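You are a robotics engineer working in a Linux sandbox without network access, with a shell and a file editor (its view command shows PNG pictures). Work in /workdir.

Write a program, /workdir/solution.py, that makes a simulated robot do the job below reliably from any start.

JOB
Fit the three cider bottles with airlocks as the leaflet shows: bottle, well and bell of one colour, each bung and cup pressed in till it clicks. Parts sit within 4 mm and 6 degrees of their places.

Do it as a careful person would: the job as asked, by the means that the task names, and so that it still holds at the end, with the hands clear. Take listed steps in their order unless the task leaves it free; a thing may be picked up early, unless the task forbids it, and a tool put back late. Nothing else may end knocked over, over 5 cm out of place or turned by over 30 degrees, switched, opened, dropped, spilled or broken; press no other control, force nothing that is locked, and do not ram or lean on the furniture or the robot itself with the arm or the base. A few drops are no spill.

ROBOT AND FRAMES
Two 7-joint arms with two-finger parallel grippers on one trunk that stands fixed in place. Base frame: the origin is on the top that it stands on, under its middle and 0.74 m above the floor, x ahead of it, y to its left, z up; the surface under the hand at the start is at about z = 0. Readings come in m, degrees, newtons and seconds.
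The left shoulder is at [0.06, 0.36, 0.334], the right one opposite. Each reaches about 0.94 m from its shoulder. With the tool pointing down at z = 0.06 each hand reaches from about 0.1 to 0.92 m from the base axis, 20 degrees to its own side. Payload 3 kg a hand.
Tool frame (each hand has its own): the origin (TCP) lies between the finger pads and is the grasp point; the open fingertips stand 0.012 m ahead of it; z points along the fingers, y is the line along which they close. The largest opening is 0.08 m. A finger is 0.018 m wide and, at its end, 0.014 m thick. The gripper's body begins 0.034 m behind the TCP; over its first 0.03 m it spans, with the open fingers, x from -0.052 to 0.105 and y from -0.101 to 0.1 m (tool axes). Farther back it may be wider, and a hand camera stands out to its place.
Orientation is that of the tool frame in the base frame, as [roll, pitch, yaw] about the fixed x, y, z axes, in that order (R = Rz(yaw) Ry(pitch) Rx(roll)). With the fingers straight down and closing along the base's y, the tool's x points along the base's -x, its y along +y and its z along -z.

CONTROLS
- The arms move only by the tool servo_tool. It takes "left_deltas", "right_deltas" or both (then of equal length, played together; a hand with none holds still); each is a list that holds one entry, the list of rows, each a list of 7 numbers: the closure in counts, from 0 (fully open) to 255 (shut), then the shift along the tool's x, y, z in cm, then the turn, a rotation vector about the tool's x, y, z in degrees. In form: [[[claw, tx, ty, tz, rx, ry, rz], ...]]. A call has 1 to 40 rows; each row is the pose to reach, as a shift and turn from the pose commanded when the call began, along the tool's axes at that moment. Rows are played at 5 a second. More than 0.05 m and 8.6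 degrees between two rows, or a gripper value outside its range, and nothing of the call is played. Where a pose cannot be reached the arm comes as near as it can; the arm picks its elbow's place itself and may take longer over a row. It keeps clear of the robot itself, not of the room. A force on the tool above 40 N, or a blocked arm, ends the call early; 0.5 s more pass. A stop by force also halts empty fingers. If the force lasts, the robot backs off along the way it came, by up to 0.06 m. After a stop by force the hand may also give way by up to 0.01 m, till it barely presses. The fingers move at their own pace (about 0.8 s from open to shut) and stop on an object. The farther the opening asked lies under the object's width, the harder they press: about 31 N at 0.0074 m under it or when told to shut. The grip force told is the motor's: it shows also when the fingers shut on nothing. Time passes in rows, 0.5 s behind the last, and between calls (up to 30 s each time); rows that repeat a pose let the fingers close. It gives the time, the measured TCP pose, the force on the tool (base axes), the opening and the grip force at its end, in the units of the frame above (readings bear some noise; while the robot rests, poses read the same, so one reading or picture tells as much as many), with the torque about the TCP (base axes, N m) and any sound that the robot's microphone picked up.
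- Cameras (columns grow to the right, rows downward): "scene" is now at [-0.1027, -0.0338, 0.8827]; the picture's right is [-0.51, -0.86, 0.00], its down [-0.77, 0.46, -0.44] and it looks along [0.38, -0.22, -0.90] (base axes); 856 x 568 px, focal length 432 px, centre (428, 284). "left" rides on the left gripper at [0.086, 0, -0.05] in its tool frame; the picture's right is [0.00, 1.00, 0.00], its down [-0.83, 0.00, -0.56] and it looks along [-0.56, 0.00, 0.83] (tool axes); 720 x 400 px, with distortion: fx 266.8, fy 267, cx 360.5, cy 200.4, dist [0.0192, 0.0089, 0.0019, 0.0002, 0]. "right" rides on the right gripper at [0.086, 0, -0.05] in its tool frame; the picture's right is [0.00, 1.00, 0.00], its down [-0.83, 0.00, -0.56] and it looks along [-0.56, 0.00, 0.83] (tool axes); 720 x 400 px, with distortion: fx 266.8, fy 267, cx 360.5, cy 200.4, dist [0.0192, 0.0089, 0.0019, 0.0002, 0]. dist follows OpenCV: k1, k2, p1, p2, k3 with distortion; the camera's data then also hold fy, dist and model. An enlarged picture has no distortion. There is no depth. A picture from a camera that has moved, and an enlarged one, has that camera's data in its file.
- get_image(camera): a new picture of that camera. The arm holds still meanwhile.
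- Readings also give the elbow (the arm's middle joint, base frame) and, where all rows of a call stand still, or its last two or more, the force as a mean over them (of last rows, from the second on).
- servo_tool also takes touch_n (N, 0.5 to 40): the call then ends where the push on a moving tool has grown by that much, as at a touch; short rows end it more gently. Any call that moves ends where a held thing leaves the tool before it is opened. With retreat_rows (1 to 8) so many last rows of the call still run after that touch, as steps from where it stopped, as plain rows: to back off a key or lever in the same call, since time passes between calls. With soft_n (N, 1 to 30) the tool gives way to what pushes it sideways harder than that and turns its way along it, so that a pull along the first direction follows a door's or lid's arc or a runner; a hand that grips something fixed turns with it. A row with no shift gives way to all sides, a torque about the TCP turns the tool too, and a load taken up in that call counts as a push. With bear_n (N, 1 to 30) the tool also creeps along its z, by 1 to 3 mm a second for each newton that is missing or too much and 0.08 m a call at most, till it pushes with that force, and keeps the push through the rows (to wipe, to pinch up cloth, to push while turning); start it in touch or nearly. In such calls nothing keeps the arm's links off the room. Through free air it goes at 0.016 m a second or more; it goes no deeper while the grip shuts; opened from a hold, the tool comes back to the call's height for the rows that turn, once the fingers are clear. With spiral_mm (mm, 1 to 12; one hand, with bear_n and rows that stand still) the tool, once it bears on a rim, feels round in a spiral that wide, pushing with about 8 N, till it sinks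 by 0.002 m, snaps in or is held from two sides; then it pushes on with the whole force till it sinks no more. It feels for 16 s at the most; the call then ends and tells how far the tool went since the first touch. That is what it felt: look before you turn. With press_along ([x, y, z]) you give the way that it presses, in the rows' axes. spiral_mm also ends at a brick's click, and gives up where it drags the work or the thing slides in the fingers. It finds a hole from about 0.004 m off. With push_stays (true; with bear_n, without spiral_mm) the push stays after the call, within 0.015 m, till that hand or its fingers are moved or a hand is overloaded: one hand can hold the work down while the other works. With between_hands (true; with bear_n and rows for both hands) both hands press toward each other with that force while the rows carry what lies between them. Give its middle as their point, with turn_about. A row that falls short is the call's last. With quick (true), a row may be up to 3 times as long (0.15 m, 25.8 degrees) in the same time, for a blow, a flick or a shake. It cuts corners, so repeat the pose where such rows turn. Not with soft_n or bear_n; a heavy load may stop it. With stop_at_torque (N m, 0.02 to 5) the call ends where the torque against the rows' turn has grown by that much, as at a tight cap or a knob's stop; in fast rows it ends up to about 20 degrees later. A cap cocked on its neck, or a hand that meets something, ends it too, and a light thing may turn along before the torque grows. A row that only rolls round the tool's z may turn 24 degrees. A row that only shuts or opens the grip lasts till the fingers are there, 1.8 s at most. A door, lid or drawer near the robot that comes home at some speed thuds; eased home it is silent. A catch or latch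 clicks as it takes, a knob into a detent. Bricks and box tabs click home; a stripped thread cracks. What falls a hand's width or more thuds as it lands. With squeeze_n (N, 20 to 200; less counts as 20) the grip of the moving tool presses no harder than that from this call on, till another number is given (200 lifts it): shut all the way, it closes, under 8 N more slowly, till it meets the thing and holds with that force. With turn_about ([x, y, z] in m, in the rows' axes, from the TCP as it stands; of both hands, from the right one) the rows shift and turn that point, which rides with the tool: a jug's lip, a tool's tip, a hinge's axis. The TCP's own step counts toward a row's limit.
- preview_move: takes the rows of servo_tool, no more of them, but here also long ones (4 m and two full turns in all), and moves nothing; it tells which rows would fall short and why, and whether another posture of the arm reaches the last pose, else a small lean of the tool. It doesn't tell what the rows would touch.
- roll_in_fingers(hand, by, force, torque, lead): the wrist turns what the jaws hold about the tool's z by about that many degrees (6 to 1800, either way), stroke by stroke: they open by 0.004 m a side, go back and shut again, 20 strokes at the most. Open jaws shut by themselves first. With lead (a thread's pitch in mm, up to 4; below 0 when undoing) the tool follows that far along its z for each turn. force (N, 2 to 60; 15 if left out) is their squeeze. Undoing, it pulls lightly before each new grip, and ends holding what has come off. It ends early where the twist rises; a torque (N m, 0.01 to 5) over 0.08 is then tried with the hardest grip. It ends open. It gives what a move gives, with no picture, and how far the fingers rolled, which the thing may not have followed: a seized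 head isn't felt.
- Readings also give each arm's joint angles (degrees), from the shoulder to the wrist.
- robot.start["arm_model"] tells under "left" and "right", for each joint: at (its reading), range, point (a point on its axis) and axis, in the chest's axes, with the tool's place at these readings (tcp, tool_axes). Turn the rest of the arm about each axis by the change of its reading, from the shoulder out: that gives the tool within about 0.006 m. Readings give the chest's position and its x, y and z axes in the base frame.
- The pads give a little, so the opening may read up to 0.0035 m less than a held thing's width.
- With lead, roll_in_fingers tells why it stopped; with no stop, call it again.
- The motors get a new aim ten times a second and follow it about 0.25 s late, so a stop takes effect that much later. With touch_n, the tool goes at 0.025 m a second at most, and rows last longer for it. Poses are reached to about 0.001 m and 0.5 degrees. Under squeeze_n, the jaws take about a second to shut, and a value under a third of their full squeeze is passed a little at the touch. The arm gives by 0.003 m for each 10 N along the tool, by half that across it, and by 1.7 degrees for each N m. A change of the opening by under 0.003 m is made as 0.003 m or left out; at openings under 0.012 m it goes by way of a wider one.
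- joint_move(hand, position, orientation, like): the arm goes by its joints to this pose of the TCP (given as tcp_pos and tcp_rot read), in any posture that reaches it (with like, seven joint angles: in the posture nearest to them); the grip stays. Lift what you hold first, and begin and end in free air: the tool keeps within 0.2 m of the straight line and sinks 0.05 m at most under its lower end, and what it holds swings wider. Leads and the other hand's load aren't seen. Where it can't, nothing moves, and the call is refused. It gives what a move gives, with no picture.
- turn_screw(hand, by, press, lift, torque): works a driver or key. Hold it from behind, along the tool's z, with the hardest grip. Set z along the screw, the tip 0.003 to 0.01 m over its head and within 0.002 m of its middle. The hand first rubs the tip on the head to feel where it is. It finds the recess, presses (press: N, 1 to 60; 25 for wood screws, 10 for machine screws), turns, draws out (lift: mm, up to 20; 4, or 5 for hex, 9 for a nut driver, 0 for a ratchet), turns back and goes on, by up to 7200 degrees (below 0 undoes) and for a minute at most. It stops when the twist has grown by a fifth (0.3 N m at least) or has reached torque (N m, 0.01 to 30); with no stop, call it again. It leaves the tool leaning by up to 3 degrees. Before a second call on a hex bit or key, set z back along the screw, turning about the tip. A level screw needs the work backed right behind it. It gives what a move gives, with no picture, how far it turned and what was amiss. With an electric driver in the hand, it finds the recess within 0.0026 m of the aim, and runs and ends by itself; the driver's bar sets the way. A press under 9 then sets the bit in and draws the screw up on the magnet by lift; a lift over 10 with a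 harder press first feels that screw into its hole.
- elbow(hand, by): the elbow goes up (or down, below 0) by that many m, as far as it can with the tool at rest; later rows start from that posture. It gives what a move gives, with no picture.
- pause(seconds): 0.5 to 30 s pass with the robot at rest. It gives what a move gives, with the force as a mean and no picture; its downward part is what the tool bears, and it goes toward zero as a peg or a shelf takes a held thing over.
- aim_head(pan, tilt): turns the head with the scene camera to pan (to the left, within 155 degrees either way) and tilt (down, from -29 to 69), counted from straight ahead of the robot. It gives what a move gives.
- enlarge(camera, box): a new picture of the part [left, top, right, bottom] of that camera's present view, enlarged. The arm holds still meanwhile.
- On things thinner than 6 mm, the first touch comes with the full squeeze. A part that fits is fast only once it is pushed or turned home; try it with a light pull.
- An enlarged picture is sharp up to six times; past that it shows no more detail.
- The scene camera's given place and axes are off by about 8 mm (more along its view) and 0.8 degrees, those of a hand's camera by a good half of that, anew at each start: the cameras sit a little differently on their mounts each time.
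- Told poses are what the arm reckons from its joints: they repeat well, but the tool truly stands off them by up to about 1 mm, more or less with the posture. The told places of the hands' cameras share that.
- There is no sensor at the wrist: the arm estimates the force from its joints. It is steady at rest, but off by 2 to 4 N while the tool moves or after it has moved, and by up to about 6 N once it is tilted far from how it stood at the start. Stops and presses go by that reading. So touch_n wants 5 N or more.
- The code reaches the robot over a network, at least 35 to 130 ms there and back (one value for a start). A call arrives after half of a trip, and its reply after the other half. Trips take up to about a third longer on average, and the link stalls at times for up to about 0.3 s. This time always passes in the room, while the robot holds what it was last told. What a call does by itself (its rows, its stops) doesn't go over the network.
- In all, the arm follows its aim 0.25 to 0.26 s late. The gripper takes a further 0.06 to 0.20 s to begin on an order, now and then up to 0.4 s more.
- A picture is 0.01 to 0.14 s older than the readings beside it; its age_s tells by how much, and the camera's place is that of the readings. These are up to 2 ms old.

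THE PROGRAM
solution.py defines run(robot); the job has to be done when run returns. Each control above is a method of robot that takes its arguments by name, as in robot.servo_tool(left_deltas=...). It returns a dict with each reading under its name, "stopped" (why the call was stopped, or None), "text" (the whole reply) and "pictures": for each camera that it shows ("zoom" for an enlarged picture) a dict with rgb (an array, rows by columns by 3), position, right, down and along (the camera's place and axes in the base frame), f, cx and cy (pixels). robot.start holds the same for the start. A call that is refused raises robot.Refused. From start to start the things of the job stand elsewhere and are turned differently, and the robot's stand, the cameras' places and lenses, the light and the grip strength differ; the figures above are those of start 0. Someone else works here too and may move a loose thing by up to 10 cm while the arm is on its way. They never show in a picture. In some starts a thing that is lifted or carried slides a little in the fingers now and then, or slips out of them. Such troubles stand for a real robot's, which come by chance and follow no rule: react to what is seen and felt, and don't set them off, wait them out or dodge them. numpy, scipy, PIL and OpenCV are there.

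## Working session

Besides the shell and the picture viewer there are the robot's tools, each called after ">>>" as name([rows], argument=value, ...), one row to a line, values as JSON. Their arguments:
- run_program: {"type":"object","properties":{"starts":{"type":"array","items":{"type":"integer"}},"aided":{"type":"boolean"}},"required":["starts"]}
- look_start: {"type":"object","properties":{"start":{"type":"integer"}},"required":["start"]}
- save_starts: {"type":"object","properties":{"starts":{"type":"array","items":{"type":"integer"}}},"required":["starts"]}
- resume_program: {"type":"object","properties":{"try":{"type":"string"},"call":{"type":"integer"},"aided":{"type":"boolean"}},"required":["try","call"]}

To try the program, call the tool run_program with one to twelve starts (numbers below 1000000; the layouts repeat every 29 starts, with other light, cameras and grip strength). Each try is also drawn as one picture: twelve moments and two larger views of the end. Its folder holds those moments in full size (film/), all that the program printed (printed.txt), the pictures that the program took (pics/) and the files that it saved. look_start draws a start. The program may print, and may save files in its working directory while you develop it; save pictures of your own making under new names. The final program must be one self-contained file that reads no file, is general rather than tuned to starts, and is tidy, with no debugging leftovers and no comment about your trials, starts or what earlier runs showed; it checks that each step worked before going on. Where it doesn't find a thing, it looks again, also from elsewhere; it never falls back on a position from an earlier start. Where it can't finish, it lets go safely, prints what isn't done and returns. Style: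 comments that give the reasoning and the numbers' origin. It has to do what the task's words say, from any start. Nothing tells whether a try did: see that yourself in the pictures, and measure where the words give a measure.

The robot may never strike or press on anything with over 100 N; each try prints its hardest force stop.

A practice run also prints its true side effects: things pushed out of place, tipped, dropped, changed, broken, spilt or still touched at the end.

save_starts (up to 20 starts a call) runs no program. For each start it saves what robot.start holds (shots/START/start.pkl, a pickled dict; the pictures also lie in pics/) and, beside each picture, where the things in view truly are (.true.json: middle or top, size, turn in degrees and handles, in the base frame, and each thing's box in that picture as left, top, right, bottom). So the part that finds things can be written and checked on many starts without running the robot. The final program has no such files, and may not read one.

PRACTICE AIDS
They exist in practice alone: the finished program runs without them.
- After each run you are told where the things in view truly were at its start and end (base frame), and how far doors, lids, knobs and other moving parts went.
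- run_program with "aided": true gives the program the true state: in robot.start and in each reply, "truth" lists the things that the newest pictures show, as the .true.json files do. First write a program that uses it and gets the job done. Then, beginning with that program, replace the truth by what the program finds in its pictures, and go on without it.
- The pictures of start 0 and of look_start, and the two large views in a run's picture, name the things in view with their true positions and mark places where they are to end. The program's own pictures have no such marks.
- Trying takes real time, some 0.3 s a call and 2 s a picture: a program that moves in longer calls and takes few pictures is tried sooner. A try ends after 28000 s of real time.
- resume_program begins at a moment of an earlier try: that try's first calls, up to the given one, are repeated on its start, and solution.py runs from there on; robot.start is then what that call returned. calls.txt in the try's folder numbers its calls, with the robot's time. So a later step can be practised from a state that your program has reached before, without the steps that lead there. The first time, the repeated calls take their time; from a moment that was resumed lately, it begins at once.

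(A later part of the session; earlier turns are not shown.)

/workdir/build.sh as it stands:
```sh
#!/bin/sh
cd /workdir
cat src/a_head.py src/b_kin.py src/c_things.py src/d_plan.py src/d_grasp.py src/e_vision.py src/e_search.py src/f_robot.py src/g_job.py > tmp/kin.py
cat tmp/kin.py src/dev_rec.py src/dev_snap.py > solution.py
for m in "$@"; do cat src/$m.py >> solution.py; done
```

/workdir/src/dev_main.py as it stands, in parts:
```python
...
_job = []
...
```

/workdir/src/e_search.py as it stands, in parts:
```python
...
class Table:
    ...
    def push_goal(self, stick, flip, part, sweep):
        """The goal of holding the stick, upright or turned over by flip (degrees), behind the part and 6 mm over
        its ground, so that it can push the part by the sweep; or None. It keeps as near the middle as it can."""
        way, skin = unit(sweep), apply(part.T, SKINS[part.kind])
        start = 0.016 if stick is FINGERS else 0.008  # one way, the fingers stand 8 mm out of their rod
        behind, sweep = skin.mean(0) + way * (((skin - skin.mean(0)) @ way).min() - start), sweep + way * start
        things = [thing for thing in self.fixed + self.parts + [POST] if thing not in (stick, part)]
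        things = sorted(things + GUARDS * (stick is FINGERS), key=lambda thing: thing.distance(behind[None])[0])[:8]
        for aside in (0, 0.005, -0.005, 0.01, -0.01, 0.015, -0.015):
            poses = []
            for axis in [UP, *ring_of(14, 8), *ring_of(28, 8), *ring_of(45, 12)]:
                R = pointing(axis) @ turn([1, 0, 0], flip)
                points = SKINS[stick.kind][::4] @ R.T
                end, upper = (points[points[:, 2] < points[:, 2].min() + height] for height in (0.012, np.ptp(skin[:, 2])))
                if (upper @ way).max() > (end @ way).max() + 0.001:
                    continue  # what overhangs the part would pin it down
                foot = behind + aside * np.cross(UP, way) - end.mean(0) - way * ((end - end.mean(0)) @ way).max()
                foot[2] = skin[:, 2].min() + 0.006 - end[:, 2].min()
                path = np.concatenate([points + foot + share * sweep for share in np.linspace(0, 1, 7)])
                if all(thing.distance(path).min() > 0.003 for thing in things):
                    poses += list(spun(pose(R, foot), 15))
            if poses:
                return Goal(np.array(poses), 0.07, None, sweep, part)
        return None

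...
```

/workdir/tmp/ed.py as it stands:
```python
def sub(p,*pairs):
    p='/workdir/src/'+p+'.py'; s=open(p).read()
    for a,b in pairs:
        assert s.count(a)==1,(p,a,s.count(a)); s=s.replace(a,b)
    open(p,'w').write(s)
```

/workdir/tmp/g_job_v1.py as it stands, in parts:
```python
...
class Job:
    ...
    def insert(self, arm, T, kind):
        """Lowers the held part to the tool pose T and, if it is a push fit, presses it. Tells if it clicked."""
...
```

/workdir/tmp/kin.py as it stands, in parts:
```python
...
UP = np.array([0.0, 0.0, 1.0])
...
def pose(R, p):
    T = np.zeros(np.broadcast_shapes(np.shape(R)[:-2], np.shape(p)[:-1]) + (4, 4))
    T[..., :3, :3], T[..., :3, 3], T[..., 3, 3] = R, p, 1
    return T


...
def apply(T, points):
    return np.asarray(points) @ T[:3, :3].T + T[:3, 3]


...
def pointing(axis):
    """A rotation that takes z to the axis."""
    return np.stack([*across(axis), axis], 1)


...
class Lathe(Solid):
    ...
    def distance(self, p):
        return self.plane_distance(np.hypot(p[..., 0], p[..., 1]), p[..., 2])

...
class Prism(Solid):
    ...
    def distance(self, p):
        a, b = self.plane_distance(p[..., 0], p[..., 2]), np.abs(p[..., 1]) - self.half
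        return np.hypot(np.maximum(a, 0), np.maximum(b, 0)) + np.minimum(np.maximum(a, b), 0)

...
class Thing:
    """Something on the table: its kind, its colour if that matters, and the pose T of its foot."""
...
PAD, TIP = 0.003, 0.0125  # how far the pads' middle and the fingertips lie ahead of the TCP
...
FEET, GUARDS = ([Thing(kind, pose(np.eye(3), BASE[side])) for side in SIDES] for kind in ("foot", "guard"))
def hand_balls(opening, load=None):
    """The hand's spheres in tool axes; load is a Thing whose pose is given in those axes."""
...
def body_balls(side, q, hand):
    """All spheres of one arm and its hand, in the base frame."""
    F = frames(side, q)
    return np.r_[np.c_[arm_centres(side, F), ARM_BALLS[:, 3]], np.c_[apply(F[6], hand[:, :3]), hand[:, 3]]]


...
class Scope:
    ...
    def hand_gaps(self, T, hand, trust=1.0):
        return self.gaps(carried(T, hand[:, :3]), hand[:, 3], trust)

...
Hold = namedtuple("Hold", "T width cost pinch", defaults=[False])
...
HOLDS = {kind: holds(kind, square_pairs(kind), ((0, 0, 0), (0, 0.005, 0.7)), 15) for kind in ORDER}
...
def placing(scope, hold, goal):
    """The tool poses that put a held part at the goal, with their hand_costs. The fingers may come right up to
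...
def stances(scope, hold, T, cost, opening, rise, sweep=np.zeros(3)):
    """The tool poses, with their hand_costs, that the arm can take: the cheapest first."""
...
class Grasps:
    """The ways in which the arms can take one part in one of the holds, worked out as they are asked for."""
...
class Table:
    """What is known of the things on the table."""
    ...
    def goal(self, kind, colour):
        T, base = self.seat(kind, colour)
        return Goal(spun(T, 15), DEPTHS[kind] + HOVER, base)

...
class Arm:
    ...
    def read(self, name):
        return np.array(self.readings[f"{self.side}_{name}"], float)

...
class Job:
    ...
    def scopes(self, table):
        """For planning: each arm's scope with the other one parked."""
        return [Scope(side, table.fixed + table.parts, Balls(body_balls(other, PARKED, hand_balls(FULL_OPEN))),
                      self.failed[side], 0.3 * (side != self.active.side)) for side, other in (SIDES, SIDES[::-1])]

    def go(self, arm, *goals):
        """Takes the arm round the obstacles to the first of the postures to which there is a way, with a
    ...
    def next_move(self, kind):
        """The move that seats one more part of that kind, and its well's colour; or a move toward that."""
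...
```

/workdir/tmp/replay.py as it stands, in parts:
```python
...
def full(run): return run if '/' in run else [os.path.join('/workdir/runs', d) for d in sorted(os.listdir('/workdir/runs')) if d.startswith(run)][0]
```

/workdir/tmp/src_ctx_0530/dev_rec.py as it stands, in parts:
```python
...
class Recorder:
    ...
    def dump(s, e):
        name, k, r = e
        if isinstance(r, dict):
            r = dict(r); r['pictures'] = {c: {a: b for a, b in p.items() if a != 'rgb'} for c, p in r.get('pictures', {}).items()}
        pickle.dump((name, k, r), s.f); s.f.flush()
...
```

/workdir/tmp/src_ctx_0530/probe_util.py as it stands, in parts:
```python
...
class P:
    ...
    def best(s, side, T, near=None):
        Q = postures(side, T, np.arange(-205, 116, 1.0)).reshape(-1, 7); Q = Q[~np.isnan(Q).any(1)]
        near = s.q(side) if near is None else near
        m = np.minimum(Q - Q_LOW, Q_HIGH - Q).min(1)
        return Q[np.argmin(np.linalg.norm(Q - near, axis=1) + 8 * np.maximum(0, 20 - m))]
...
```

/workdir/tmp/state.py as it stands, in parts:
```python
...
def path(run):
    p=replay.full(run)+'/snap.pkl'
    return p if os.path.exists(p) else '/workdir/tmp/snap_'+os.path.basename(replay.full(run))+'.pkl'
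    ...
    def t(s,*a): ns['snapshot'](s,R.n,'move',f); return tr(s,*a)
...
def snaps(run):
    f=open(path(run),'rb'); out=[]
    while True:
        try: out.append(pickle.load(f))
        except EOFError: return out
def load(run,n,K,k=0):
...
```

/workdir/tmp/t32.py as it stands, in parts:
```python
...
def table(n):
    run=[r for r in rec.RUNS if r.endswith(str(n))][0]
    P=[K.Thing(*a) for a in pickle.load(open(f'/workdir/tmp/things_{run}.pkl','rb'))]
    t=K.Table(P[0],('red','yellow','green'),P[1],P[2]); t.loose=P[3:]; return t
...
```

```bash
cd /workdir; sed -i 's/for axis in \[UP, \*ring_of(14, 8), \*ring_of(28, 8), \*ring_of(45, 12)\]:/for axis in [UP, *ring_of(12, 8), *ring_of(24, 8), *ring_of(36, 8)]:/' src/e_search.py; ./build.sh dev_main; cat src/dev_drop.py; cat src/p13.py; cd tmp; export OMP_NUM_THREADS=1 OPENBLAS_NUM_THREADS=1; cat > d32.py <<'E'
import sys,time; sys.path.insert(0,'/workdir/tmp')
import kin as K, numpy as np, state
from kin import *
np.set_printoptions(precision=2,suppress=True,linewidth=200)
def sl(T): return round(math.degrees(math.atan2(T[0, 2], -T[2, 2]))), round(1000 * apply(np.linalg.inv(T), PAD * UP)[2])
j=state.load('035_start349',455,K,0); t=j.table
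t.loose.append(Thing('bung',pose(pointing(np.array([0,-1.,0])),[.15,-.396,.0155]))); b=t.loose[-1]
sc=j.scopes(t); cup=next(s for s in t.loose if s.kind=='cup'); G=Grasps(sc,cup,HOLDS)
names=['post','gL','gR']+[x.kind for x in G.either.obstacles]+['table','wall']
for flip in(180,0):
  g=t.push_goal(cup,flip,b,np.array([0,-.03,0])); print(g.poses[::24,:3,2], g.poses[::24,:3,3]); R=[]
  for h in G.holds:
    T,c,o=placing(G.either,h,g); gp=G.either.hand_gaps(T,hand_balls(h.width+.007),2); k=gp.min(1).argmax()
    R.append((round(1000*gp[k].min(),1),names[gp[k].argmin()],sl(h.T),c.min().round(1),[len(stances(s,h,T,c,o,g.rise,g.sweep)) for s in G.scopes],T[k,:3,2]))
  for r in sorted(R,key=lambda r:-r[0])[:7]: print(flip,r)
E
python d32.py | sed 's/np.float64//g'
```

```text
_count = {}
def _nth(tag):
    _count[tag] = _count.get(tag, 0) + 1
    return _count[tag]
def _aided(job): return bool(job.robot.start.get('truth'))
_lih = Job.look_in_hand
def _lih2(self, arm, beyond=0.0):
    if _aided(self) and not beyond and arm.load.kind == 'bottle' and _nth('lift') == 1:
        dev('DROP bottle')
        k = int(abs(arm.T[1, 3]) * 1e4) % 4
        arm.rise(-0.085)
        arm.glide(pose(turn([[0, 1, 0], [1, 0, 0], [0, -1, 0], [-1, 0, 0]][k], 28), [0, 0, 0]) @ pose(arm.T[:3, :3], [0, 0, 0]) + pose(np.zeros((3, 3)), arm.T[:3, 3]) - pose(np.zeros((3, 3)), [0, 0, 0]))
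        arm.grip(0.08)
    return _lih(self, arm, beyond)
Job.look_in_hand = _lih2
_ent = Job.enter
def _ent2(self, arm, T):
    if _aided(self) and _nth(arm.load.kind) == 2:
        dev('DROP at seat', arm.load.kind)
        arm.grip(arm.opening + 0.016)
    return _ent(self, arm, T)
Job.enter = _ent2


def run(robot):
    side = 'left' if robot.start['left_tcp_pos'][2] < 0.1 else 'right'
    arm = Arm(robot, side, dict(robot.start)); arm.claw = 99
    def say(n): print(n, np.round(arm.T[:3, 3] * 1000, 1), 'w', arm.opening, 'g', arm.read('grip_force'), arm.force)
    def truth(): print([(t['centre'], t['tilt']) for t in robot.get_image(camera=side)['truth'] if 'bung' in t['name'] and math.dist(t['centre'], arm.T[:3, 3]) < .07])
    well, bung = ([0.27, 0.05], [0.2765, 0.048]) if arm.T[1, 3] > 0 else ([0.27, -0.25], [0.2565, -0.2455])
    say('start'); arm.rise(0.0003)
    for w in (0.028, 0.027, 0.026):
        arm.grip(w); say(w)
        if arm.gripping: break
        arm.grip(0.036)
    arm.rise(0.001); arm.glide(shifted(arm.T, np.r_[np.subtract(well, bung), 0]), 0.003); say('centred'); truth()
    for k in range(4):
        arm.rise(-0.003, 0.001, touch_n=20); say('down')
    truth(); arm.grip(0); say('shut'); arm.rise(0.08); say('up'); truth()
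snapshot 455 no way is found to take a bung
[[ 0.    0.   -1.  ]
 [-0.15 -0.15 -0.98]
 [ 0.   -0.21 -0.98]
 [ 0.15 -0.15 -0.98]
 [ 0.21 -0.   -0.98]
 [ 0.29 -0.29 -0.91]
 [ 0.41 -0.   -0.91]] [[ 0.16 -0.37  0.08]
 [ 0.16 -0.36  0.09]
 [ 0.16 -0.35  0.09]
 [ 0.15 -0.36  0.09]
 [ 0.14 -0.37  0.09]
 [ 0.14 -0.35  0.08]
 [ 0.13 -0.37  0.08]]
180 ((-6.0), 'gR', (-105, -1), (inf), [0, 0], array([-0.99, -0.02, -0.11]))
180 ((-7.0), 'gR', (-105, 2), (inf), [0, 0], array([-0.99, -0.02, -0.11]))
180 ((-8.0), 'gR', (-120, 0), (inf), [0, 0], array([-0.93, -0.05, -0.36]))
180 ((-8.0), 'gR', (120, -3), (inf), [0, 0], array([-0.93, -0.05, -0.36]))
180 ((-8.0), 'gR', (-120, -3), (inf), [0, 0], array([-0.93, -0.05, -0.36]))
180 ((-9.0), 'gR', (135, -1), (inf), [0, 0], array([-0.8 , -0.09, -0.59]))
180 ((-9.0), 'gR', (-135, -1), (inf), [0, 0], array([-0.8 , -0.09, -0.59]))
[[0.   0.41 0.91]
 [0.42 0.42 0.81]
 [0.   0.59 0.81]] [[ 0.15 -0.39  0.01]
 [ 0.15 -0.39  0.01]
 [ 0.15 -0.39  0.01]]
0 ((1.0), 'gR', (30, 73), (inf), [0, 0], array([-0.81, -0.31, -0.49]))
0 ((0.0), 'gR', (-15, 73), (inf), [0, 0], array([-0.64, -0.38, -0.67]))
0 ((-2.4), 'board', (45, 77), (inf), [0, 0], array([-0.93, -0.23, -0.28]))
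0 ((-2.7), 'board', (45, 73), (inf), [0, 0], array([-0.93, -0.23, -0.28]))
0 ((-3.0), 'gR', (30, 66), (inf), [0, 0], array([-0.81, -0.31, -0.49]))
0 ((-3.0), 'gR', (-15, 66), (inf), [0, 0], array([-0.64, -0.38, -0.67]))
0 ((-3.0), 'gR', (-30, 73), (inf), [0, 0], array([-0.81, -0.2 , -0.55]))
```

```bash
cd /workdir/tmp; cat > e2.py <<'E'
import sys; sys.path.insert(0,'/workdir/tmp')
from ed import sub
sub('e_search',
('''its ground, so that it can push the part by the sweep; or None. It keeps as near the middle as it can."""
''','''its ground, so that it can push the part by the sweep; or None. It keeps as near the middle as it can. But a
        round part runs off the stick in the end, and beside an arm's foot it has to run off to the other side."""
'''),
('''        for aside in (0, 0.005, -0.005, 0.01, -0.01, 0.015, -0.015):
''','''        to_feet = [guard.centre - part.centre for guard in GUARDS if guard.distance(skin).min() < 0.02]
        middle = sum(0.006 * np.sign(to_foot @ np.cross(UP, way)) for to_foot in to_feet)
        for aside in middle + np.array([0, 0.005, -0.005, 0.01, -0.01, 0.015, -0.015]):
'''))
E
python e2.py; cd ..; cat > src/dev_resume.py <<'E'


def run(robot):
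    s = min(pickle.load(open('/workdir/tmp/resume.pkl', 'rb')), key=lambda s: abs(s['readings']['t'] - robot.start.get('t', s['readings']['t'])))
    robot.start.update({k: v for k, v in s['readings'].items() if k not in robot.start})
    job = Job(Recorder(robot)); _job[:] = [job]; th = lambda a: a and Thing(*a)
    F = [th(a) for a in s['fixed']]; t = job.table = Table(F[0], s['colours'], F[1], F[2])
    t.loose = [th(a) for a in s['loose']]; t.seated = {k: th(v) for k, v in s['seated'].items()}
    job.failed, job.passed, job.active = s['failed'], s['passed'], job.arms[s['active']]
    for side, a in s['arms'].items():
        arm = job.arms[side]; arm.claw, arm.hold, arm.load, arm.mount, arm.grey = a['claw'], a['hold'] and Hold(*a['hold']), th(a['load']), a['mount'], a['grey']
    step = t.step; tr = Job.transfer
    class Done(Exception): pass
    def tr2(self, *a):
        if self.table.step != step: raise Done
        return tr(self, *a)
    Job.transfer = tr2
    with contextlib.suppress(Done): job.run()
E
cat > tmp/mkres.py <<'E'
import sys,pickle; sys.path.insert(0,'/workdir/tmp')
import state
out=[next(s for s in state.snaps(a.split(':')[0]) if s['n']>=int(a.split(':')[1]) and s['tag']=='move') for a in sys.argv[1:]]
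print([(s['n'],s['readings']['t']) for s in out]); pickle.dump(out,open('/workdir/tmp/resume.pkl','wb'))
E
./build.sh dev_main dev_resume; cd tmp; export OMP_NUM_THREADS=1 OPENBLAS_NUM_THREADS=1; python mkres.py 035_start349:388; sed -n 385,392p ../runs/035_start349/calls.txt | cut -c1-100; cat > d33.py <<'E'
import sys,time; sys.path.insert(0,'/workdir/tmp')
import kin as K, numpy as np, state
from kin import *
np.set_printoptions(precision=3,suppress=True,linewidth=200)
j=state.load('035_start349',388,K,1); t0=time.time(); m,c=j.next_move('bung'); T=m.place.T@m.place.hold.T
print(m.part,m.side,m.cost,m.goal.sweep,T[:3,2],apply(T,.077*UP),T[:3,3],time.time()-t0)
E
python d33.py
```

```text
[(388, 512.5)]
385 509.6 s servo_tool
386 510.6 s servo_tool
387 512.5 s servo_tool
388 512.6 s enlarge
389 543.5 s servo_tool
390 544.9 s joint_move
391 546.1 s joint_move
392 547.4 s joint_move
snapshot 388 move
green bell right 2.9599545708429362 [ 0.015 -0.117  0.   ] [0.288 0.288 0.914] [ 0.183 -0.28   0.082] [ 0.16  -0.302  0.011] 55.36278462409973
```

>>> resume_program(try="035_start349", call=388, aided=true)

```text
start 349: the program ran to its end; ended at 728 s after 146 calls; force stops 0; side effects: none; picture: runs/036_start349/film.png
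truly, at the start (base frame, m): green cider bottle middle [0.253, 0.358, 0.084], turned -2.0 degrees; green airlock bell middle [0.403, -0.113, 0.028], turned 174.0 degrees; yellow cider bottle middle [0.401, 0.441, 0.084], turned -63.0 degrees; yellow airlock bell middle [0.265, -0.06, 0.044], turned 130.0 degrees; red cider bottle middle [0.138, 0.183, 0.084], turned 158.0 degrees; red airlock bell middle [0.177, -0.172, 0.028], turned 123.0 degrees; rubber bung middle [0.38, -0.429, 0.016], turned 34.0 degrees; airlock cup middle [0.407, 0.157, 0.019], turned -153.0 degrees; rubber bung middle [0.34, 0.01, 0.016], turned -51.0 degrees; airlock cup middle [0.145, -0.087, 0.019], turned 111.0 degrees; rubber bung middle [0.174, -0.336, 0.016], turned -19.0 degrees; airlock cup middle [0.163, -0.267, 0.019], turned -106.0 degrees; leaflet middle [0.602, 0.102, 0.133], turned -101.0 degrees
truly, at the end (base frame, m): green cider bottle middle [0.269, 0.15, 0.1], turned -3.0 degrees; green airlock bell middle [0.284, 0.329, 0.028], turned -125.0 degrees; yellow cider bottle middle [0.27, 0.05, 0.1], turned -98.0 degrees; yellow airlock bell middle [0.251, 0.55, 0.028], turned -180.0 degrees; red cider bottle middle [0.269, -0.049, 0.1], turned 177.0 degrees; red airlock bell middle [0.098, -0.202, 0.018], turned 106.0 degrees; rubber bung middle [0.269, 0.15, 0.185], turned 97.0 degrees; airlock cup middle [0.407, 0.157, 0.019], turned -153.0 degrees; rubber bung middle [0.271, 0.05, 0.185], turned -39.0 degrees; airlock cup middle [0.399, 0.279, 0.019], turned -130.0 degrees; rubber bung middle [0.269, -0.049, 0.185], turned -109.0 degrees; airlock cup middle [0.268, -0.444, 0.019], turned -50.0 degrees; airlock board middle [0.32, -0.265, 0.016], turned -90.0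 degrees; leaflet middle [0.602, 0.102, 0.133], turned -101.0 degrees
```

```bash
cd /workdir; cut -c1-190 runs/036_start349/dev.txt | head -60
```

```text
[0] MOVE green bell PUSHES bung by [ 0.015 -0.117  0.   ] at [ 0.401 -0.113  0.028] tilt 0 -> [ 0.179 -0.286  0.062] right cost 3.0 slant 45 h 54.0 cpu 58
[8] t=552 relocate green bell err [-1.7 -0.7 -0.1] tilt 0.0/0 sup 0.70
[11] t=557 relocate green bell err [-1.8 -0.8  0. ] tilt 0.0/0 sup 0.78
[11] t=557 relocate green bell err [-1.7 -0.8 -0. ] tilt 0.0/0 sup 0.75
[14] t=560 relocate green bell err [-1.7 -1.2 -0.3] tilt 0.0/0 sup 0.77
[14] t=560 relocate green bell err [-1.7 -1.  -0.2] tilt 0.0/0 sup 0.79
[17] t=564 held sup 0.80 slant 47 h 55.8 y -0.7/-0.01 w 0.0169 g 28.9 err [-1.1 -1.9 -1.8] tilt 2.0/1
[24] t=571 held sup 0.76 slant 47 h 56.2 y 0.6/0.00 w 0.0169 g 28.7 err [-0.6 -1.1 -2.2] tilt 24.6/25
[29] servo_tool ['stopped in row 19 (right hand): TOUCH']
[40] t=596 held sup 0.77 slant 50 h 54.8 y -0.3/-0.01 w 0.0169 g 28.6 err [-0.3 -0.5 -0.9] tilt 3.3/3
[46] t=606 relocate green bell err [-1.3 -0.8 -0.1] tilt 0.0/0 sup 0.74
[59] t=619 hunt missing [] cpu 65
[59] MOVE bung at [ 0.185 -0.359  0.016] tilt 0 -> [0.413 0.395 0.032] right cost 8.3 slant 52 h 29.5 cpu 70
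[65] t=634 relocate bung err [-0.2 -0.1  0. ] tilt 0.0/0 sup 0.82
[68] t=639 relocate bung err [-0.1 -0.1  0. ] tilt 0.0/0 sup 0.78
[68] t=639 relocate bung err [-0.1 -0.1  0.1] tilt 0.0/0 sup 0.80
[71] t=643 relocate bung err [-0.2  0.   0. ] tilt 0.0/0 sup 0.78
[71] t=643 relocate bung err [-0.2 -0.1 -0. ] tilt 0.0/0 sup 0.78
[76] t=647 held sup 0.60 slant 55 h 30.0 y -0.4/-0.01 w 0.0234 g 29.2 err [ 0.1 -0.5 -0.8] tilt 2.7/0
[86] t=659 held sup 0.59 slant 54 h 30.3 y -1.1/-0.03 w 0.0234 g 29.2 err [-0.5 -1.  -0.2] tilt 1.6/3
[92] t=669 relocate bung err [-1.4 -1.2  0. ] tilt 0.0/0 sup 0.83
[92] MOVE bung at [0.409 0.401 0.016] tilt 0 -> red left cost 0.8 slant 15 h 26.5 cpu 72
[114] t=694 relocate bung err [-0.4 -0.7  0.1] tilt 0.0/0 sup 0.79
[117] t=699 relocate bung err [-0.4 -0.6 -0. ] tilt 0.0/0 sup 0.81
[117] t=699 relocate bung err [-0.4 -0.7  0. ] tilt 0.0/0 sup 0.80
[120] t=702 relocate bung err [ 0.  -0.5  0.1] tilt 0.0/0 sup 0.74
[120] t=702 relocate bung err [-0.3 -0.6  0.2] tilt 0.0/0 sup 0.77
[123] t=706 held sup 0.56 slant 15 h 26.1 y 0.0/0.00 w 0.0226 g 29.1 err [-0.4  0.   0.9] tilt 0.4/0
[130] t=713 held sup 0.49 slant 15 h 25.9 y -0.4/-0.00 w 0.0226 g 29.5 err [-0.8 -0.1  1.1] tilt 0.3/0
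[133] t=716 held sup 0.69 slant 15 h 26.0 y -0.0/0.00 w 0.0291 g 29.1 err [-0.4 -0.   1. ] tilt 0.3/1
[135] t=718 line_up base err [-0.6 -0.2  0.1] tilt 0.1/0
[136] servo_tool ['stopped in row 7 (left hand): TOUCH']
[136] t=720 enter True short [0.9 0.5 6.8] F [ 1.4 -0.3 -2.3]
[142] servo_tool ['heard: snap']
[143] press 30 steps 7 above floor 6.2 F [ 2.   0.1 -4.1]
[146] t=728 proud bung red 0.8 sup 0.80 col 0.84 err [-0.2  0.7  0.8] tilt 0.0/2
```

```bash
cd /workdir/tmp; export OMP_NUM_THREADS=1 OPENBLAS_NUM_THREADS=1; cat > d34.py <<'E'
import sys; sys.path.insert(0,'/workdir/tmp')
import kin as K, numpy as np, state, rec, replay
run=sys.argv[1]; name=sys.argv[2]
L=rec.load(replay.full(run),rgb=False); last=None; R={}
for n,(nm,k,r) in enumerate(L):
    if isinstance(r,dict):
        R.update(r)
        for t in r.get('truth') or []:
            if all(w in t['name'] for w in name.split()):
                c=np.round(t.get('middle',t.get('centre')),3)
                if last is None or abs(c-last).max()>.0015:
                    d={s:(lambda b:(round(1000*float((np.linalg.norm(b[:,:3]-c,axis=1)-b[:,3]).min())),int((np.linalg.norm(b[:,:3]-c,axis=1)-b[:,3]).argmin())))(K.body_balls(s,R[s+'_joint angles'],K.hand_balls(R[s+'_gripper_width']))) for s in K.SIDES}
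                    print(n,nm,c,t.get('tilt'),R['t'],d); last=c
E
python d34.py 036_start349 "red bell"; echo; python d34.py 035_start349 "red bell"
```

```text
0 start [ 0.098 -0.202  0.018] 75 512.6 {'left': (533, 2), 'right': (187, 2)}

0 start [ 0.177 -0.172  0.028] 0 0.0 {'left': (500, 82), 'right': (223, 2)}
122 joint_move [ 0.119 -0.2    0.026] 96 171.4 {'left': (96, 70), 'right': (187, 2)}
123 enlarge [ 0.115 -0.201  0.022] 84 171.4 {'left': (100, 70), 'right': (188, 2)}
124 preview_move [ 0.098 -0.199  0.018] 76 171.4 {'left': (103, 70), 'right': (189, 2)}
125 servo_tool [ 0.098 -0.202  0.018] 75 176.3 {'left': (85, 70), 'right': (187, 2)}
```

```bash
cd /workdir/tmp; export OMP_NUM_THREADS=1 OPENBLAS_NUM_THREADS=1; cat > d35.py <<'E'
import sys; sys.path.insert(0,'/workdir/tmp')
import kin as K, numpy as np, state, rec, replay
run=sys.argv[1]; c=np.array(list(map(float,sys.argv[2:5]))); lo,hi=int(sys.argv[5]),int(sys.argv[6])
L=rec.load(replay.full(run),rgb=False); R={}
for n,(nm,k,r) in enumerate(L):
    if isinstance(r,dict):
        P=dict(R); R.update(r)
        if lo<=n<=hi and nm in('joint_move','servo_tool'):
            o=[]
            for s in K.SIDES:
                D=[np.linalg.norm(b[:,:3]-c,axis=1)-b[:,3] for q in np.linspace(P[s+'_joint angles'],R[s+'_joint angles'],12) for b in [K.body_balls(s,q,K.hand_balls(R[s+'_gripper_width']))]]
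                D=np.array(D); o.append((round(1000*D.min()),int(D.min(0).argmin())))
            print(n,nm,R['t'],o,R['left_tcp_pos'],R['right_tcp_pos'])
E
python d35.py 035_start349 0.177 -0.172 0.028 112 126; sed -n 11,20p ../runs/035_start349/dev.txt | cut -c1-150
```

```text
112 joint_move 160.0 [(503, 3), (223, 2)] [0.3745, 0.5733, 0.1945] [0.2539, -0.6369, 0.5808]
113 joint_move 161.1 [(503, 3), (223, 2)] [0.4463, 0.5646, 0.2722] [0.2538, -0.6371, 0.5807]
114 joint_move 162.1 [(503, 3), (223, 2)] [0.5019, 0.5389, 0.3654] [0.2538, -0.6371, 0.5807]
115 joint_move 163.2 [(503, 3), (223, 2)] [0.5375, 0.4448, 0.3366] [0.2542, -0.6368, 0.5807]
116 joint_move 164.9 [(504, 3), (223, 2)] [0.5509, 0.3446, 0.3032] [0.254, -0.6368, 0.5807]
117 joint_move 165.9 [(506, 3), (223, 2)] [0.5389, 0.24, 0.2669] [0.2536, -0.637, 0.5808]
118 joint_move 166.8 [(413, 23), (223, 2)] [0.5037, 0.1407, 0.229] [0.2536, -0.637, 0.5807]
119 joint_move 168.5 [(309, 23), (223, 2)] [0.4449, 0.0507, 0.1933] [0.254, -0.6366, 0.5807]
120 joint_move 169.4 [(208, 23), (223, 2)] [0.3635, -0.0255, 0.1598] [0.2538, -0.6367, 0.5808]
121 joint_move 170.3 [(123, 70), (223, 2)] [0.2651, -0.0812, 0.1305] [0.2539, -0.6366, 0.5807]
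122 joint_move 171.4 [(88, 67), (223, 2)] [0.1534, -0.1153, 0.1091] [0.2536, -0.6368, 0.5807]
125 servo_tool 176.3 [(58, 40), (223, 2)] [0.1517, -0.1025, 0.0556] [0.254, -0.6366, 0.5807]
[110] MOVE cup at [ 0.143 -0.087  0.019] tilt 90 -> [0.406 0.276 0.022] left cost 2.0 slant -75 h 45.0 cpu 60
[123] t=171 relocate cup err [ 0.1  0.  -0.2] tilt 90.0/90 sup 0.68
[126] t=176 relocate cup err [ 0.2 -0.4 -0. ] tilt 90.0/90 sup 0.69
[126] t=176 relocate cup err [ 0.2 -0.2  0.1] tilt 90.0/90 sup 0.68
[129] t=180 relocate cup err [ 0.3 -0.2 -0. ] tilt 90.0/90 sup 0.70
[129] t=180 relocate cup err [ 0.2 -0.3  0.2] tilt 90.0/90 sup 0.70
[132] t=184 held sup 0.62 slant -76 h 45.5 y -0.0/0.01 w 0.0358 g 28.6 err [-0.3 -0.5 -0.1] tilt 90.5/90
[140] t=193 held sup 0.56 slant -75 h 45.5 y -0.3/0.01 w 0.0358 g 29.1 err [ 0.2 -0.3  1. ] tilt 89.3/89
[143] servo_tool ['stopped in row 8 (left hand): TOUCH']
[146] t=204 relocate cup err [-0.4  0.3 -0.1] tilt 90.0/90 sup 0.70
```

```bash
cd /workdir; sed -n 1,136p src/e_vision.py; sed -n 1,214p src/e_search.py
```

```text
# ---------------------------------------------------------------- pictures
# Hue and its tolerance in degrees, once the grey table is made neutral. The woods lie between bung and yellow.
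HUES = {"green": (112, 28), "yellow": (49, 9), "red": (358, 10), "bung": (10, 9), "board": (23, 9),
        "yellow label": (44, 10), "vivid": (0, 400)}


def ramp(value, low, high):
    return np.clip((value - low) / (high - low), 0, 1)


def lightness(value):
    """A scale on which a step is about as large in shade as in sun, where the picture nears white."""
    return 0.6 * np.log((value + 0.08) / (1.2 - np.minimum(value, 1.05)))


def sample(image, uv):
    """The image at the places uv (rows, columns, 2); NaN outside it."""
    uv = np.clip(uv, -1e4, 1e4).astype(np.float32)
    return cv2.remap(image, uv, None, cv2.INTER_LINEAR, borderMode=cv2.BORDER_CONSTANT, borderValue=[np.nan] * 4)


class View:
    """A hand camera's picture, with the robot's own body (spheres) blanked out."""

    def __init__(self, picture, arm, body):
        self.arm, self.tool, self.opening, self.f = arm, arm.T, arm.opening, picture["f"]
        self.wide = self.f < 1.1 * FOCAL
        self.middle = np.array([picture["cx"], picture["cy"]]) - 0.5
        self.told = pose(np.stack([picture[k] for k in ("right", "down", "along")], 1), picture["position"])
        self.rgb = cv2.GaussianBlur(picture["rgb"].astype(np.float32) / 255, (0, 0), 0.7)
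        self.blank = np.zeros(self.rgb.shape[:2], np.float32)
        angles = np.linspace(0, 2 * np.pi, 16, endpoint=False)[:, None]
        for *centre, radius in body:
            if apply(np.linalg.inv(self.T), centre)[2] > radius + 0.01:
                u, v = across(unit(centre - self.eye))
                rim = self.project(centre + (radius + 0.0015) * (u * np.cos(angles) + v * np.sin(angles)))
                cv2.fillConvexPoly(self.blank, np.rint(np.clip(rim, -2e4, 2e4)).astype(np.int32), math.nan)
        # Edges are looked for in lightness and in two opposed colours.
        r, g, b = np.moveaxis(np.log(self.rgb + 0.08), -1, 0)
        self.tones = np.stack([lightness(self.rgb.mean(-1)), r - g, (r + g) / 2 - b], -1) + self.blank[..., None]

    @property
    def T(self):
        return self.told @ self.arm.mount

    @property
    def eye(self):
        return self.T[:3, 3]

    def project(self, points, T=None):
        p = apply(np.linalg.inv(self.T if T is None else T), points)
        return self.middle + self.f * p[..., :2] / np.maximum(p[..., 2:], 1e-4)

    def pixel(self, point):
        """The size of a pixel at that point, in m."""
        return max(apply(np.linalg.inv(self.T), point)[2], 0.01) / self.f

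    def shows(self, points):
        return np.isfinite(sample(self.blank, self.project(np.reshape(points, (1, -1, 3)))))[0]

    def likeness(self, name, points, hiders=()):
        """How much the picture has the named colour at the points (rows, columns, 3). It is NaN where they
        are unseen or lie within the outline of one of the hiders."""
        uv, blank = self.project(points), self.blank.copy()
        for thing in hiders:
            corners = apply(thing.T, thing.edges(self.eye, 0.02)[0])
            corners = self.project(corners[(corners - self.eye) @ self.T[:3, 2] > 0.02])
            if len(corners) > 2:
                hull = cv2.convexHull(np.rint(np.clip(corners, -2e4, 2e4)).astype(np.int32))
                cv2.fillConvexPoly(blank, hull, math.nan)
                cv2.polylines(blank, [hull], True, math.nan, 1 + int(min(0.005 / self.pixel(thing.centre), 20)))
        rgb = sample(self.rgb, uv) / self.arm.grey + sample(blank, uv)[..., None]
        if name == "white":
            return lightness(rgb.min(-1))
        hue, saturation, value = np.moveaxis(cv2.cvtColor(np.nan_to_num(rgb), cv2.COLOR_RGB2HSV), -1, 0)
        off = np.abs((hue - HUES[name][0] + 180) % 360 - 180) / HUES[name][1]
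        return ramp(off, 1.5, 0.5) * ramp(saturation * value / (value + 0.03), 0.18, 0.36) + 0 * rgb[..., 0]


def grid(centre, half, cell):
    """A level grid of points (rows along y, columns along x) about the centre."""
    x, y = (np.arange(-round(h / cell), round(h / cell) + 1) * cell for h in np.broadcast_to(half, 2))
    return centre + np.stack([*np.meshgrid(x, y), np.zeros((len(y), len(x)))], -1)


def mean_seen(values):
    """The mean along the first axis of what is not NaN, else 0."""
    seen = np.isfinite(values)
    return np.where(seen, values, 0).sum(0) / np.maximum(seen.sum(0), 1)


def peaks(score, apart, count, least):
    """Indices of the highest places of a map that lie that many cells apart."""
    score, found = score.copy(), []
    while len(found) < count and score.max() > least:
        row, column = np.unravel_index(score.argmax(), score.shape)
        found.append((row, column))
        cv2.circle(score, (int(column), int(row)), int(apart), -9.0, -1)
    return found


def grey_of(view):
    """The camera's colour cast: the median tint of the picture's dull half, which is mostly the table."""
    rgb = sample(view.rgb + view.blank[..., None], view.project(grid([0.3, view.eye[1], 0], (0.25, 0.4), 0.01)))
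    rgb = rgb[np.isfinite(rgb).all(-1)]
    saturation = 1 - rgb.min(1) / (rgb.max(1) + 0.01)
    tint = np.median((rgb / (rgb.mean(1, keepdims=True) + 1e-3))[saturation <= np.median(saturation)], 0)
    return tint.astype(np.float32)


def find_wells(view, centre, half):
    """The rack, from three coloured rings in a row, and the colours of its wells along its y; or None."""
    cell = 0.002
    points = grid([*centre[:2], RACK_TOP + WELL.box[1, 2]], half, cell)
    radius = np.linalg.norm(grid(np.zeros(3), 0.056, cell), axis=-1)
    ring, outside, inside = abs(radius - 0.035) < 0.004, abs(radius - 0.05) < 0.005, radius < 0.024
    kernel = ring / ring.sum() - 0.5 * outside / outside.sum() - 0.5 * inside / inside.sum()
    rings = []
    for colour in COLOURS:
        score = cv2.filter2D(np.nan_to_num(view.likeness(colour, points)), -1, kernel.astype(np.float32))
        rings.append([(score[at], points[at], colour) for at in peaks(score, 0.03 / cell, 5, 0.15)])
    best = None
    for three in itertools.product(*rings):
        for a, b, c in itertools.permutations(three):
            way = unit(c[1] - a[1])
            middle = (a[1] + b[1] + c[1]) / 3
            error = max(np.linalg.norm(middle + k * WELL_PITCH * way - r[1]) for k, r in zip((-1, 0, 1), (a, b, c)))
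            score = a[0] + b[0] + c[0] - error / 0.02
            if error < 0.012 and way[1] >= 0 and (best is None or score > best[0]):
                T = pose(np.stack([np.cross(way, UP), way, UP], 1), middle * [1, 1, 0])
                best = score, Thing("rack", T), (a[2], b[2], c[2])
    return best and best[1:]



# ---------------------------------------------------------------- fitting shapes to pictures

# ---------------------------------------------------------------- finding things
def find_flat(kind, views, name, inside, outside, centre, half, yaws):
    """The leaflet or the board: tries a grid of places and turns for the one at which the pictures have
    the named colour at its points inside and not at those just outside, then fits the best few."""
    places, scores = grid(centre, half, 0.012), []
    probes = np.array([inside, outside])
    for yaw in yaws:
        points = places.reshape(-1, 1, 3) + probes.reshape(-1, 3) @ turn(UP, yaw).T
        seen = np.array([view.likeness(name, points) for view in views]).reshape(len(views), -1, 2, len(inside))
        contrast = np.clip(seen[:, :, 0] - seen[:, :, 1], -0.5, 0.5)
        scores.append(mean_seen(contrast).mean(-1).reshape(places.shape[:2]))
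    found = []
    for spot in peaks(np.max(scores, 0), 4, 3, 0.05):
        yaw = yaws[np.argmax(np.array(scores)[(slice(None), *spot)])]
        found.append(fit(Thing(kind, pose(turn(UP, yaw), places[spot])), views, (0.01, 0.005, 0.0025, 0.0012), STANDING))
    return max(found, key=lambda f: f[1], default=(None, 0.0))


def find_leaflet(views, rack):
    """By the white margin of its face, along the foot and up both sides."""
    (foot, _, top), half = SOLIDS["leaflet"][0][0].outline, SOLIDS["leaflet"][0][0].half
    inside = [(foot[0] + 0.008, y, 0.012) for y in np.linspace(-0.19, 0.19, 12)]
    outside = [(foot[0] - 0.014, y, 0) for _, y, _ in inside]
    for way, (x, z) in itertools.product((1, -1), np.linspace(foot, top, 8)[1:-1]):
        inside.append((x, way * (half - 0.012), z))
        outside.append((x, way * (half + 0.014), z))
    return find_flat("leaflet", views, "white", inside, outside, [0.58, rack.centre[1], 0], (0.16, 0.5),
                     np.arange(-40, 41, 5))


def find_board(views, rack):
    """By the colour of its wood along its rim. It is square, so its sockets tell which way round it lies."""
    inside, outside = (np.concatenate([np.array([(x, y, BOARD_TOP) for y in np.linspace(-0.09, 0.09, 6)]) @ turn(UP, a).T
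                                       for a in range(0, 360, 90)]) for x in (0.103, 0.128))
    board, support = find_flat("board", views, "board", inside, outside, [0.33, rack.centre[1], 0], (0.2, 0.58),
                               np.arange(-42, 43, 6))
    if board is None:
        return None, 0.0
    return max((fit(board.moved(board.T @ pose(turn(UP, a), np.zeros(3))), views, (0.0012,), STANDING)
                for a in range(0, 360, 90)), key=lambda f: f[1])


def disc(radius):
    return cv2.getStructuringElement(cv2.MORPH_ELLIPSE, (2 * round(radius) + 1,) * 2)


CELL = 0.002  # of the grids on which colours are compared with shapes


def paint(view, name, points, hiders):
    """View.likeness on a grid, with the wooden things left unhidden. The cups are of clear plastic: they count
    by how much lighter they are than the ground, which is what is left once all narrower than 50 mm is
    rubbed out. Off the wood only the table counts as ground, or a strip of it would pass for a cup."""
    upright = [thing for thing in hiders if thing.kind not in ("rack", "board")]
    if name != "white":
        return view.likeness(name, points, upright)
    above = []
    for covers in (hiders, upright):
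        values = view.likeness(name, points, covers)
        ground = cv2.erode(cv2.medianBlur(np.nan_to_num(values, nan=9), 5), disc(0.025 / CELL))
        above.append(values - cv2.dilate(np.where(ground < 9, ground, -9), disc(0.025 / CELL)))
    return ramp(np.where(np.isnan(above[0]), above[1], above[0]), 0.05, 0.2) * (1 - view.likeness("vivid", points))


def paint_of(kind, colour):
    if (kind, colour) == ("bottle", "yellow"):
        return "yellow label"
    return colour or {"bung": "bung", "cup": "white"}[kind]


def label_at(colour, views, places, axis=UP):
    """How well a bottle's label at each of the places (n, 3) accounts for its colour: on the side that faces
    the camera, and neither beside nor below that. A view from the side shows more of it, and counts more."""
    on = [(0.029 * math.cos(a), 0.029 * math.sin(a), z) for a in np.linspace(-1.2, 1.2, 7) for z in (-0.019, 0.019)]
    off = [(0, y, z) for y in (-0.038, 0.038) for z in (-0.019, 0.019)] + [(0.029, y, -0.055) for y in (-0.01, 0.01)]
    total, weights = 0.0, 0.1
    for view in views:
        y = unit(np.cross(axis, view.eye - places))
        x = np.cross(y, axis)
        points = places[:, None] + np.array(on + off) @ np.stack([x, y, 0 * x + axis], 1)
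        seen = view.likeness(paint_of("bottle", colour), points).T
        weight = np.minimum((unit(view.eye - places) * x).sum(1), 0.5) * np.isfinite(seen[:len(on)]).mean(0)
        total, weights = total + weight * (mean_seen(seen[:len(on)]) - mean_seen(seen[len(on):])), weights + weight
    return total / weights


def label_spots(colour, views, centre, half):
    """Places at which the views agree on the label of a standing bottle."""
    points = grid([*centre[:2], LABEL], half, 0.006)
    score = label_at(colour, views, points.reshape(-1, 3)).reshape(points.shape[:2])
    return [points[spot] for spot in peaks(score, 6, 10, 0.1)]


# How a part, or a toppled bottle's label, shows as a blob: the heights that it may have, its radius, how far
# apart two of them lie at least, and how many are worth a closer look.
BLOBS = {"bottle": ((0.045, 0.065), 0.018, 0.05, 2), "bung": ((0.02, 0.036), 0.009, 0.024, 10),
         "cup": ((0.02, 0.036), 0.009, 0.036, 10), "bell": ((0.02, 0.038, 0.054), 0.009, 0.036, 4)}


def spots(kind, colour, views, centre, half, hiders):
    """Places at which the views agree on a blob of the part's colour."""
    (heights, radius, apart, count), scores = BLOBS[kind], []
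    for z in heights:
        points = grid([*centre[:2], z], half, CELL)
        seen = np.array([paint(view, paint_of(kind, colour), points, hiders) for view in views])
        sight = np.minimum(np.isfinite(seen).sum(0) / np.clip(len(views), 1, 2), 1)
        blob = (np.exp(mean_seen(np.log(seen + 0.1))) - 0.1) * sight
        near, far = (cv2.GaussianBlur(blob, (0, 0), r / CELL) / (cv2.GaussianBlur(sight, (0, 0), r / CELL) + 0.1)
                     for r in (radius, 3.1 * radius))
        scores.append(near - 0.8 * far)
    return [np.r_[points[spot][:2], heights[np.argmax([score[spot] for score in scores])]]
            for spot in peaks(np.max(scores, 0), apart / CELL, count, 0.05)]


def ring_of(tilt, count):
    return [turn(UP, 360 * k / count) @ turn([0, 1, 0], tilt) @ UP for k in range(count)]


# Directions that a part's axis may have, some 20 degrees apart.
AXES = np.array([axis for tilt, count in ((0, 1), (30, 9), (50, 14), (68, 18), (90, 18), (110, 18), (130, 14),
                                           (155, 7), (180, 1)) for axis in ring_of(tilt, count)])
TURNS = np.array([pointing(axis) for axis in AXES])
# The tilts at which a part lies still on flat ground.
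RESTS = {"bottle": (0, 90), "bung": (0, 65, 90, 180), "bell": (0, 77, 128, 180), "cup": (63, 90, 180)}
SKINS = {kind: SOLIDS[kind][0][0].skin(0.0022) for kind in (*ORDER, "fingers")}


def silhouette_scores(part, turns, centres, views, hiders):
    """How much more of its colour the views show within the part's silhouette than round it (at best 1),
    for each of the turns (n, 3, 3) with its middle at each of the centres (n, m, 3)."""
    spot, size, stray = centres.mean((0, 1)), 24, 20 if centres.shape[1] > 1 else 0
    rim = 44 - size - stray  # cells that are painted only to tell the ground by
    skins = (SKINS[part.kind] - part.middle) @ np.swapaxes(turns, 1, 2)
    each, total = np.arange(len(turns))[:, None], np.zeros(centres.shape[:2])
    for view in views:
        # All is drawn on a plane through the spot, square to the line of sight.
        R, distance = pointing(unit(spot - view.eye)), np.linalg.norm(spot - view.eye)

        def cells(offsets):
            p = offsets @ R
            return np.rint(p[..., :2] * distance / (distance + p[..., 2:]) / CELL).astype(int)

        seen = paint(view, paint_of(part.kind, part.colour), spot + grid(np.zeros(3), 44 * CELL, CELL) @ R.T, hiders)
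        seen = np.nan_to_num(seen, nan=0.35)[rim:len(seen) - rim, rim:len(seen) - rim]
        uv = np.clip(cells(skins) + size, 3, 2 * size - 3)
        inside = np.zeros((len(turns), 2 * size + 1, 2 * size + 1), np.uint8)
        inside[each, uv[..., 1], uv[..., 0]] = 1
        inside = cv2.morphologyEx(inside.reshape(-1, 2 * size + 1), cv2.MORPH_CLOSE, disc(1))
        band = cv2.dilate(inside, disc(3)) - inside
        inside, band = (mask.reshape(len(turns), -1).astype(np.float32) for mask in (inside, band))
        kernels = inside / inside.sum(1, keepdims=True) - band / band.sum(1, keepdims=True)
        windows = np.lib.stride_tricks.sliding_window_view(seen, (2 * size + 1,) * 2)
        scores = (kernels @ windows.reshape(-1, kernels.shape[1]).T).reshape(len(turns), *windows.shape[:2])
        uv = np.clip(cells(centres - spot) + stray, 0, 2 * stray)
        total += scores[each, uv[..., 1], uv[..., 0]] / len(views)
    return total


def guesses(part, views, spot, hiders):
    """The few likeliest ways in which the part may lie near the spot, from its silhouette in every direction."""
    # It lies on the table, on the board or rack, or leans with one end on them.
    heights = np.array([0, 0.008, 0.016]) - ((SKINS[part.kind] - part.middle) @ TURNS[:, 2].T).min(0)[:, None]
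    centres = grid(spot * [1, 1, 0], 0.016, CELL).reshape(-1, 3) + heights[..., None, None] * UP
    bulk = AXES * [1, 1, 0] * (SKINS[part.kind].mean(0) - part.middle)[2]  # the spot marks this, not the middle
    centres = centres.reshape(len(AXES), -1, 3) - bulk[:, None]
    scores, out = silhouette_scores(part, TURNS, centres, views, hiders), []
    # Of a part that is half hidden, small silhouettes fit best, so the tilts that it rests at get a head start.
    resting = [min(abs(angle_between(axis, UP) - tilt) for tilt in RESTS[part.kind]) < 10 for axis in AXES]
    merit = scores.max(1) + 0.1 * np.array(resting)
    for k in np.argsort(-merit):
        likely = scores[k].max() > 0.15 and merit[k] > merit.max() - 0.22
        if likely and len(out) < 6 and all(angle_between(AXES[k], other.axis) > 35 for other in out):
            out.append(part.moved(pose(TURNS[k], centres[k, scores[k].argmax()] - TURNS[k] @ part.middle)))
    return out


def best_views(views, point, radius, count):
    """The sharpest views of the point, each from a direction of its own."""
    corners = point + radius * np.array([(0, 0, 0), (1, 0, 0), (-1, 0, 0), (0, 1, 0), (0, -1, 0)])
    chosen = []
    for view in sorted(views, key=lambda v: v.pixel(point)):
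        if view.shows(corners).sum() >= 4 and all(angle_between(view.eye - point, v.eye - point) > 4 for v in chosen):
            chosen.append(view)
    return chosen[:count]


def tilted(part, tilt):
    """The part turned about its middle till its axis has that tilt from the vertical."""
    hinge = np.cross(UP, part.axis + [1e-6, 0, 0])
    R = turn(hinge, tilt - angle_between(UP, part.axis))
    return part.moved(pose(R, part.centre - R @ part.centre) @ part.T)


def lowest(part):
    return apply(part.T, SKINS[part.kind])[:, 2].min()


# The tilts from which a part may be set down: upright if the hand can, else such that it comes to lie on its side.
SET_DOWN = {"bottle": [(0,)], "bung": [(0,), (90, 110)], "bell": [(0,), (77, 92)], "cup": [(90,)]}


def rest_goal(part, spot, tilts):
    """The goal of setting the part down at the spot with one of the tilts, facing any way."""
    poses = []
    for tilt, yaw in itertools.product(tilts, range(0, 360, 20)):
        for flip in (0, 180) if tilt else (0,):
            R = turn(UP, yaw) @ turn([0, 1, 0], tilt) @ turn(UP, flip)
            T = pose(R, spot - R @ part.middle)
            poses.append(shifted(T, (spot[2] + 0.0005 - lowest(part.moved(T))) * UP))
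    return Goal(np.array(poses), 0.07)


def refine(part, views, things, others=()):
```

```bash
cd /workdir; cp -r src tmp/src_ctx_1430; cd tmp; cat > e3.py <<'E'
import sys,re; sys.path.insert(0,'/workdir/tmp')
from ed import sub
p='/workdir/src/a_head.py'; s=open(p).read()
open(p,'w').write('''"""Fits three cider bottles with airlocks in the leaflet's order: each bottle into the well of its colour, a bung
into each neck, a cup into each bung, and each bell into the cup on the bottle of its colour.

The hand cameras find all things by drawing the outlines of their shapes onto the edges in the pictures. For each
move, grasps and arm postures are weighed by the room that they leave, and the arms are routed round what is known.
A part is looked at again on the way in, in the fingers, over its seat and once it is let go. Bungs and cups are
pressed till their click is heard. What has been moved or has slipped is looked for, and the plan is made anew.

Poses are 4 x 4 matrices in the base frame; lengths are in m and angles in degrees, unless a comment says otherwise.
"""
'''+s)
sub('e_vision',('''    return best and best[1:]



# ---------------------------------------------------------------- fitting shapes to pictures
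''','''    return best and best[1:]


# ---------------------------------------------------------------- fitting shapes to pictures
''')) if 'return best and best[1:]\n\n\n\n' in open('/workdir/src/e_vision.py').read() else None
open('/workdir/src/h_main.py','w').write('''

def run(robot):
    Job(robot).run()
''')
E
python e3.py; cd ..; cat > final.sh <<'E'
#!/bin/sh
cd /workdir; ./build.sh
cat tmp/kin.py src/h_main.py | python -c "
import sys,re
s=sys.stdin.read(); s=re.sub(r'\n{4,}','\n\n\n',s); s=re.sub(r'\n+(# -{20,} [^\n]*)\n+',r'\n\n\n\1\n',s); open('solution.py','w').write(s)"
E
chmod +x final.sh; ./final.sh; awk 'length>120{print FILENAME":"FNR": "$0}' src/[a-h]_*.py; python - <<'E'
import ast,re,collections
s=open('/workdir/solution.py').read(); t=ast.parse(s)
names=collections.Counter(re.findall(r'[A-Za-z_]\w*',s))
for n in ast.walk(t):
    if isinstance(n,(ast.FunctionDef,ast.ClassDef)) and names[n.name]<2: print('unused def',n.name)
    if isinstance(n,ast.Name) and isinstance(n.ctx,ast.Store) and names[n.id]<2: print('unused name',n.id,n.lineno)
    if isinstance(n,ast.alias) and names[(n.asname or n.name).split('.')[0]]<2: print('unused import',n.name)
    if isinstance(n,ast.FunctionDef):
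        st={x.id for x in ast.walk(n) if isinstance(x,ast.Name) and isinstance(x.ctx,ast.Store)}|{a.arg for a in n.args.args}; ld={x.id for x in ast.walk(n) if isinstance(x,ast.Name) and isinstance(x.ctx,ast.Load)}
        u=st-ld-{'_','self'}
        if u: print('local',n.name,u)
print(len(s.split('\n')))
E
```

```text
src/d_grasp.py:68:         found.append(Hold(pose(R, [-0.007 * np.sign(slant), 0, TIP] - R @ (0.0322 * UP)), 0.031, 4 + abs(slant) / 60, True))
src/d_grasp.py:138:         cost = np.maximum(cost, hand_costs(scope.without(goal.pushed), hold, shifted(T, share * goal.sweep), goal.rise)[0])
src/e_search.py:16:         found.append(fit(Thing(kind, pose(turn(UP, yaw), places[spot])), views, (0.01, 0.005, 0.0025, 0.0012), STANDING))
src/e_search.py:34:     inside, outside = (np.concatenate([np.array([(x, y, BOARD_TOP) for y in np.linspace(-0.09, 0.09, 6)]) @ turn(UP, a).T
src/e_search.py:475:                 end, upper = (points[points[:, 2] < points[:, 2].min() + height] for height in (0.012, np.ptp(skin[:, 2])))
src/g_job.py:194:             guess = arm.load.moved(to_base @ nudged(arm.hold.T, np.array([x, 0, z, 0, math.radians(degrees), 0]), PAD * UP))
src/g_job.py:235:                 shift = min((self.table.well(colour) - part.centre for colour in COLOURS), key=np.linalg.norm) * [1, 1, 0]
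local find_board {'support'}
local standing {'spot', 'hiders'}
local fallen {'hiders'}
local edges {'eye'}
unused def __str__
2466
```

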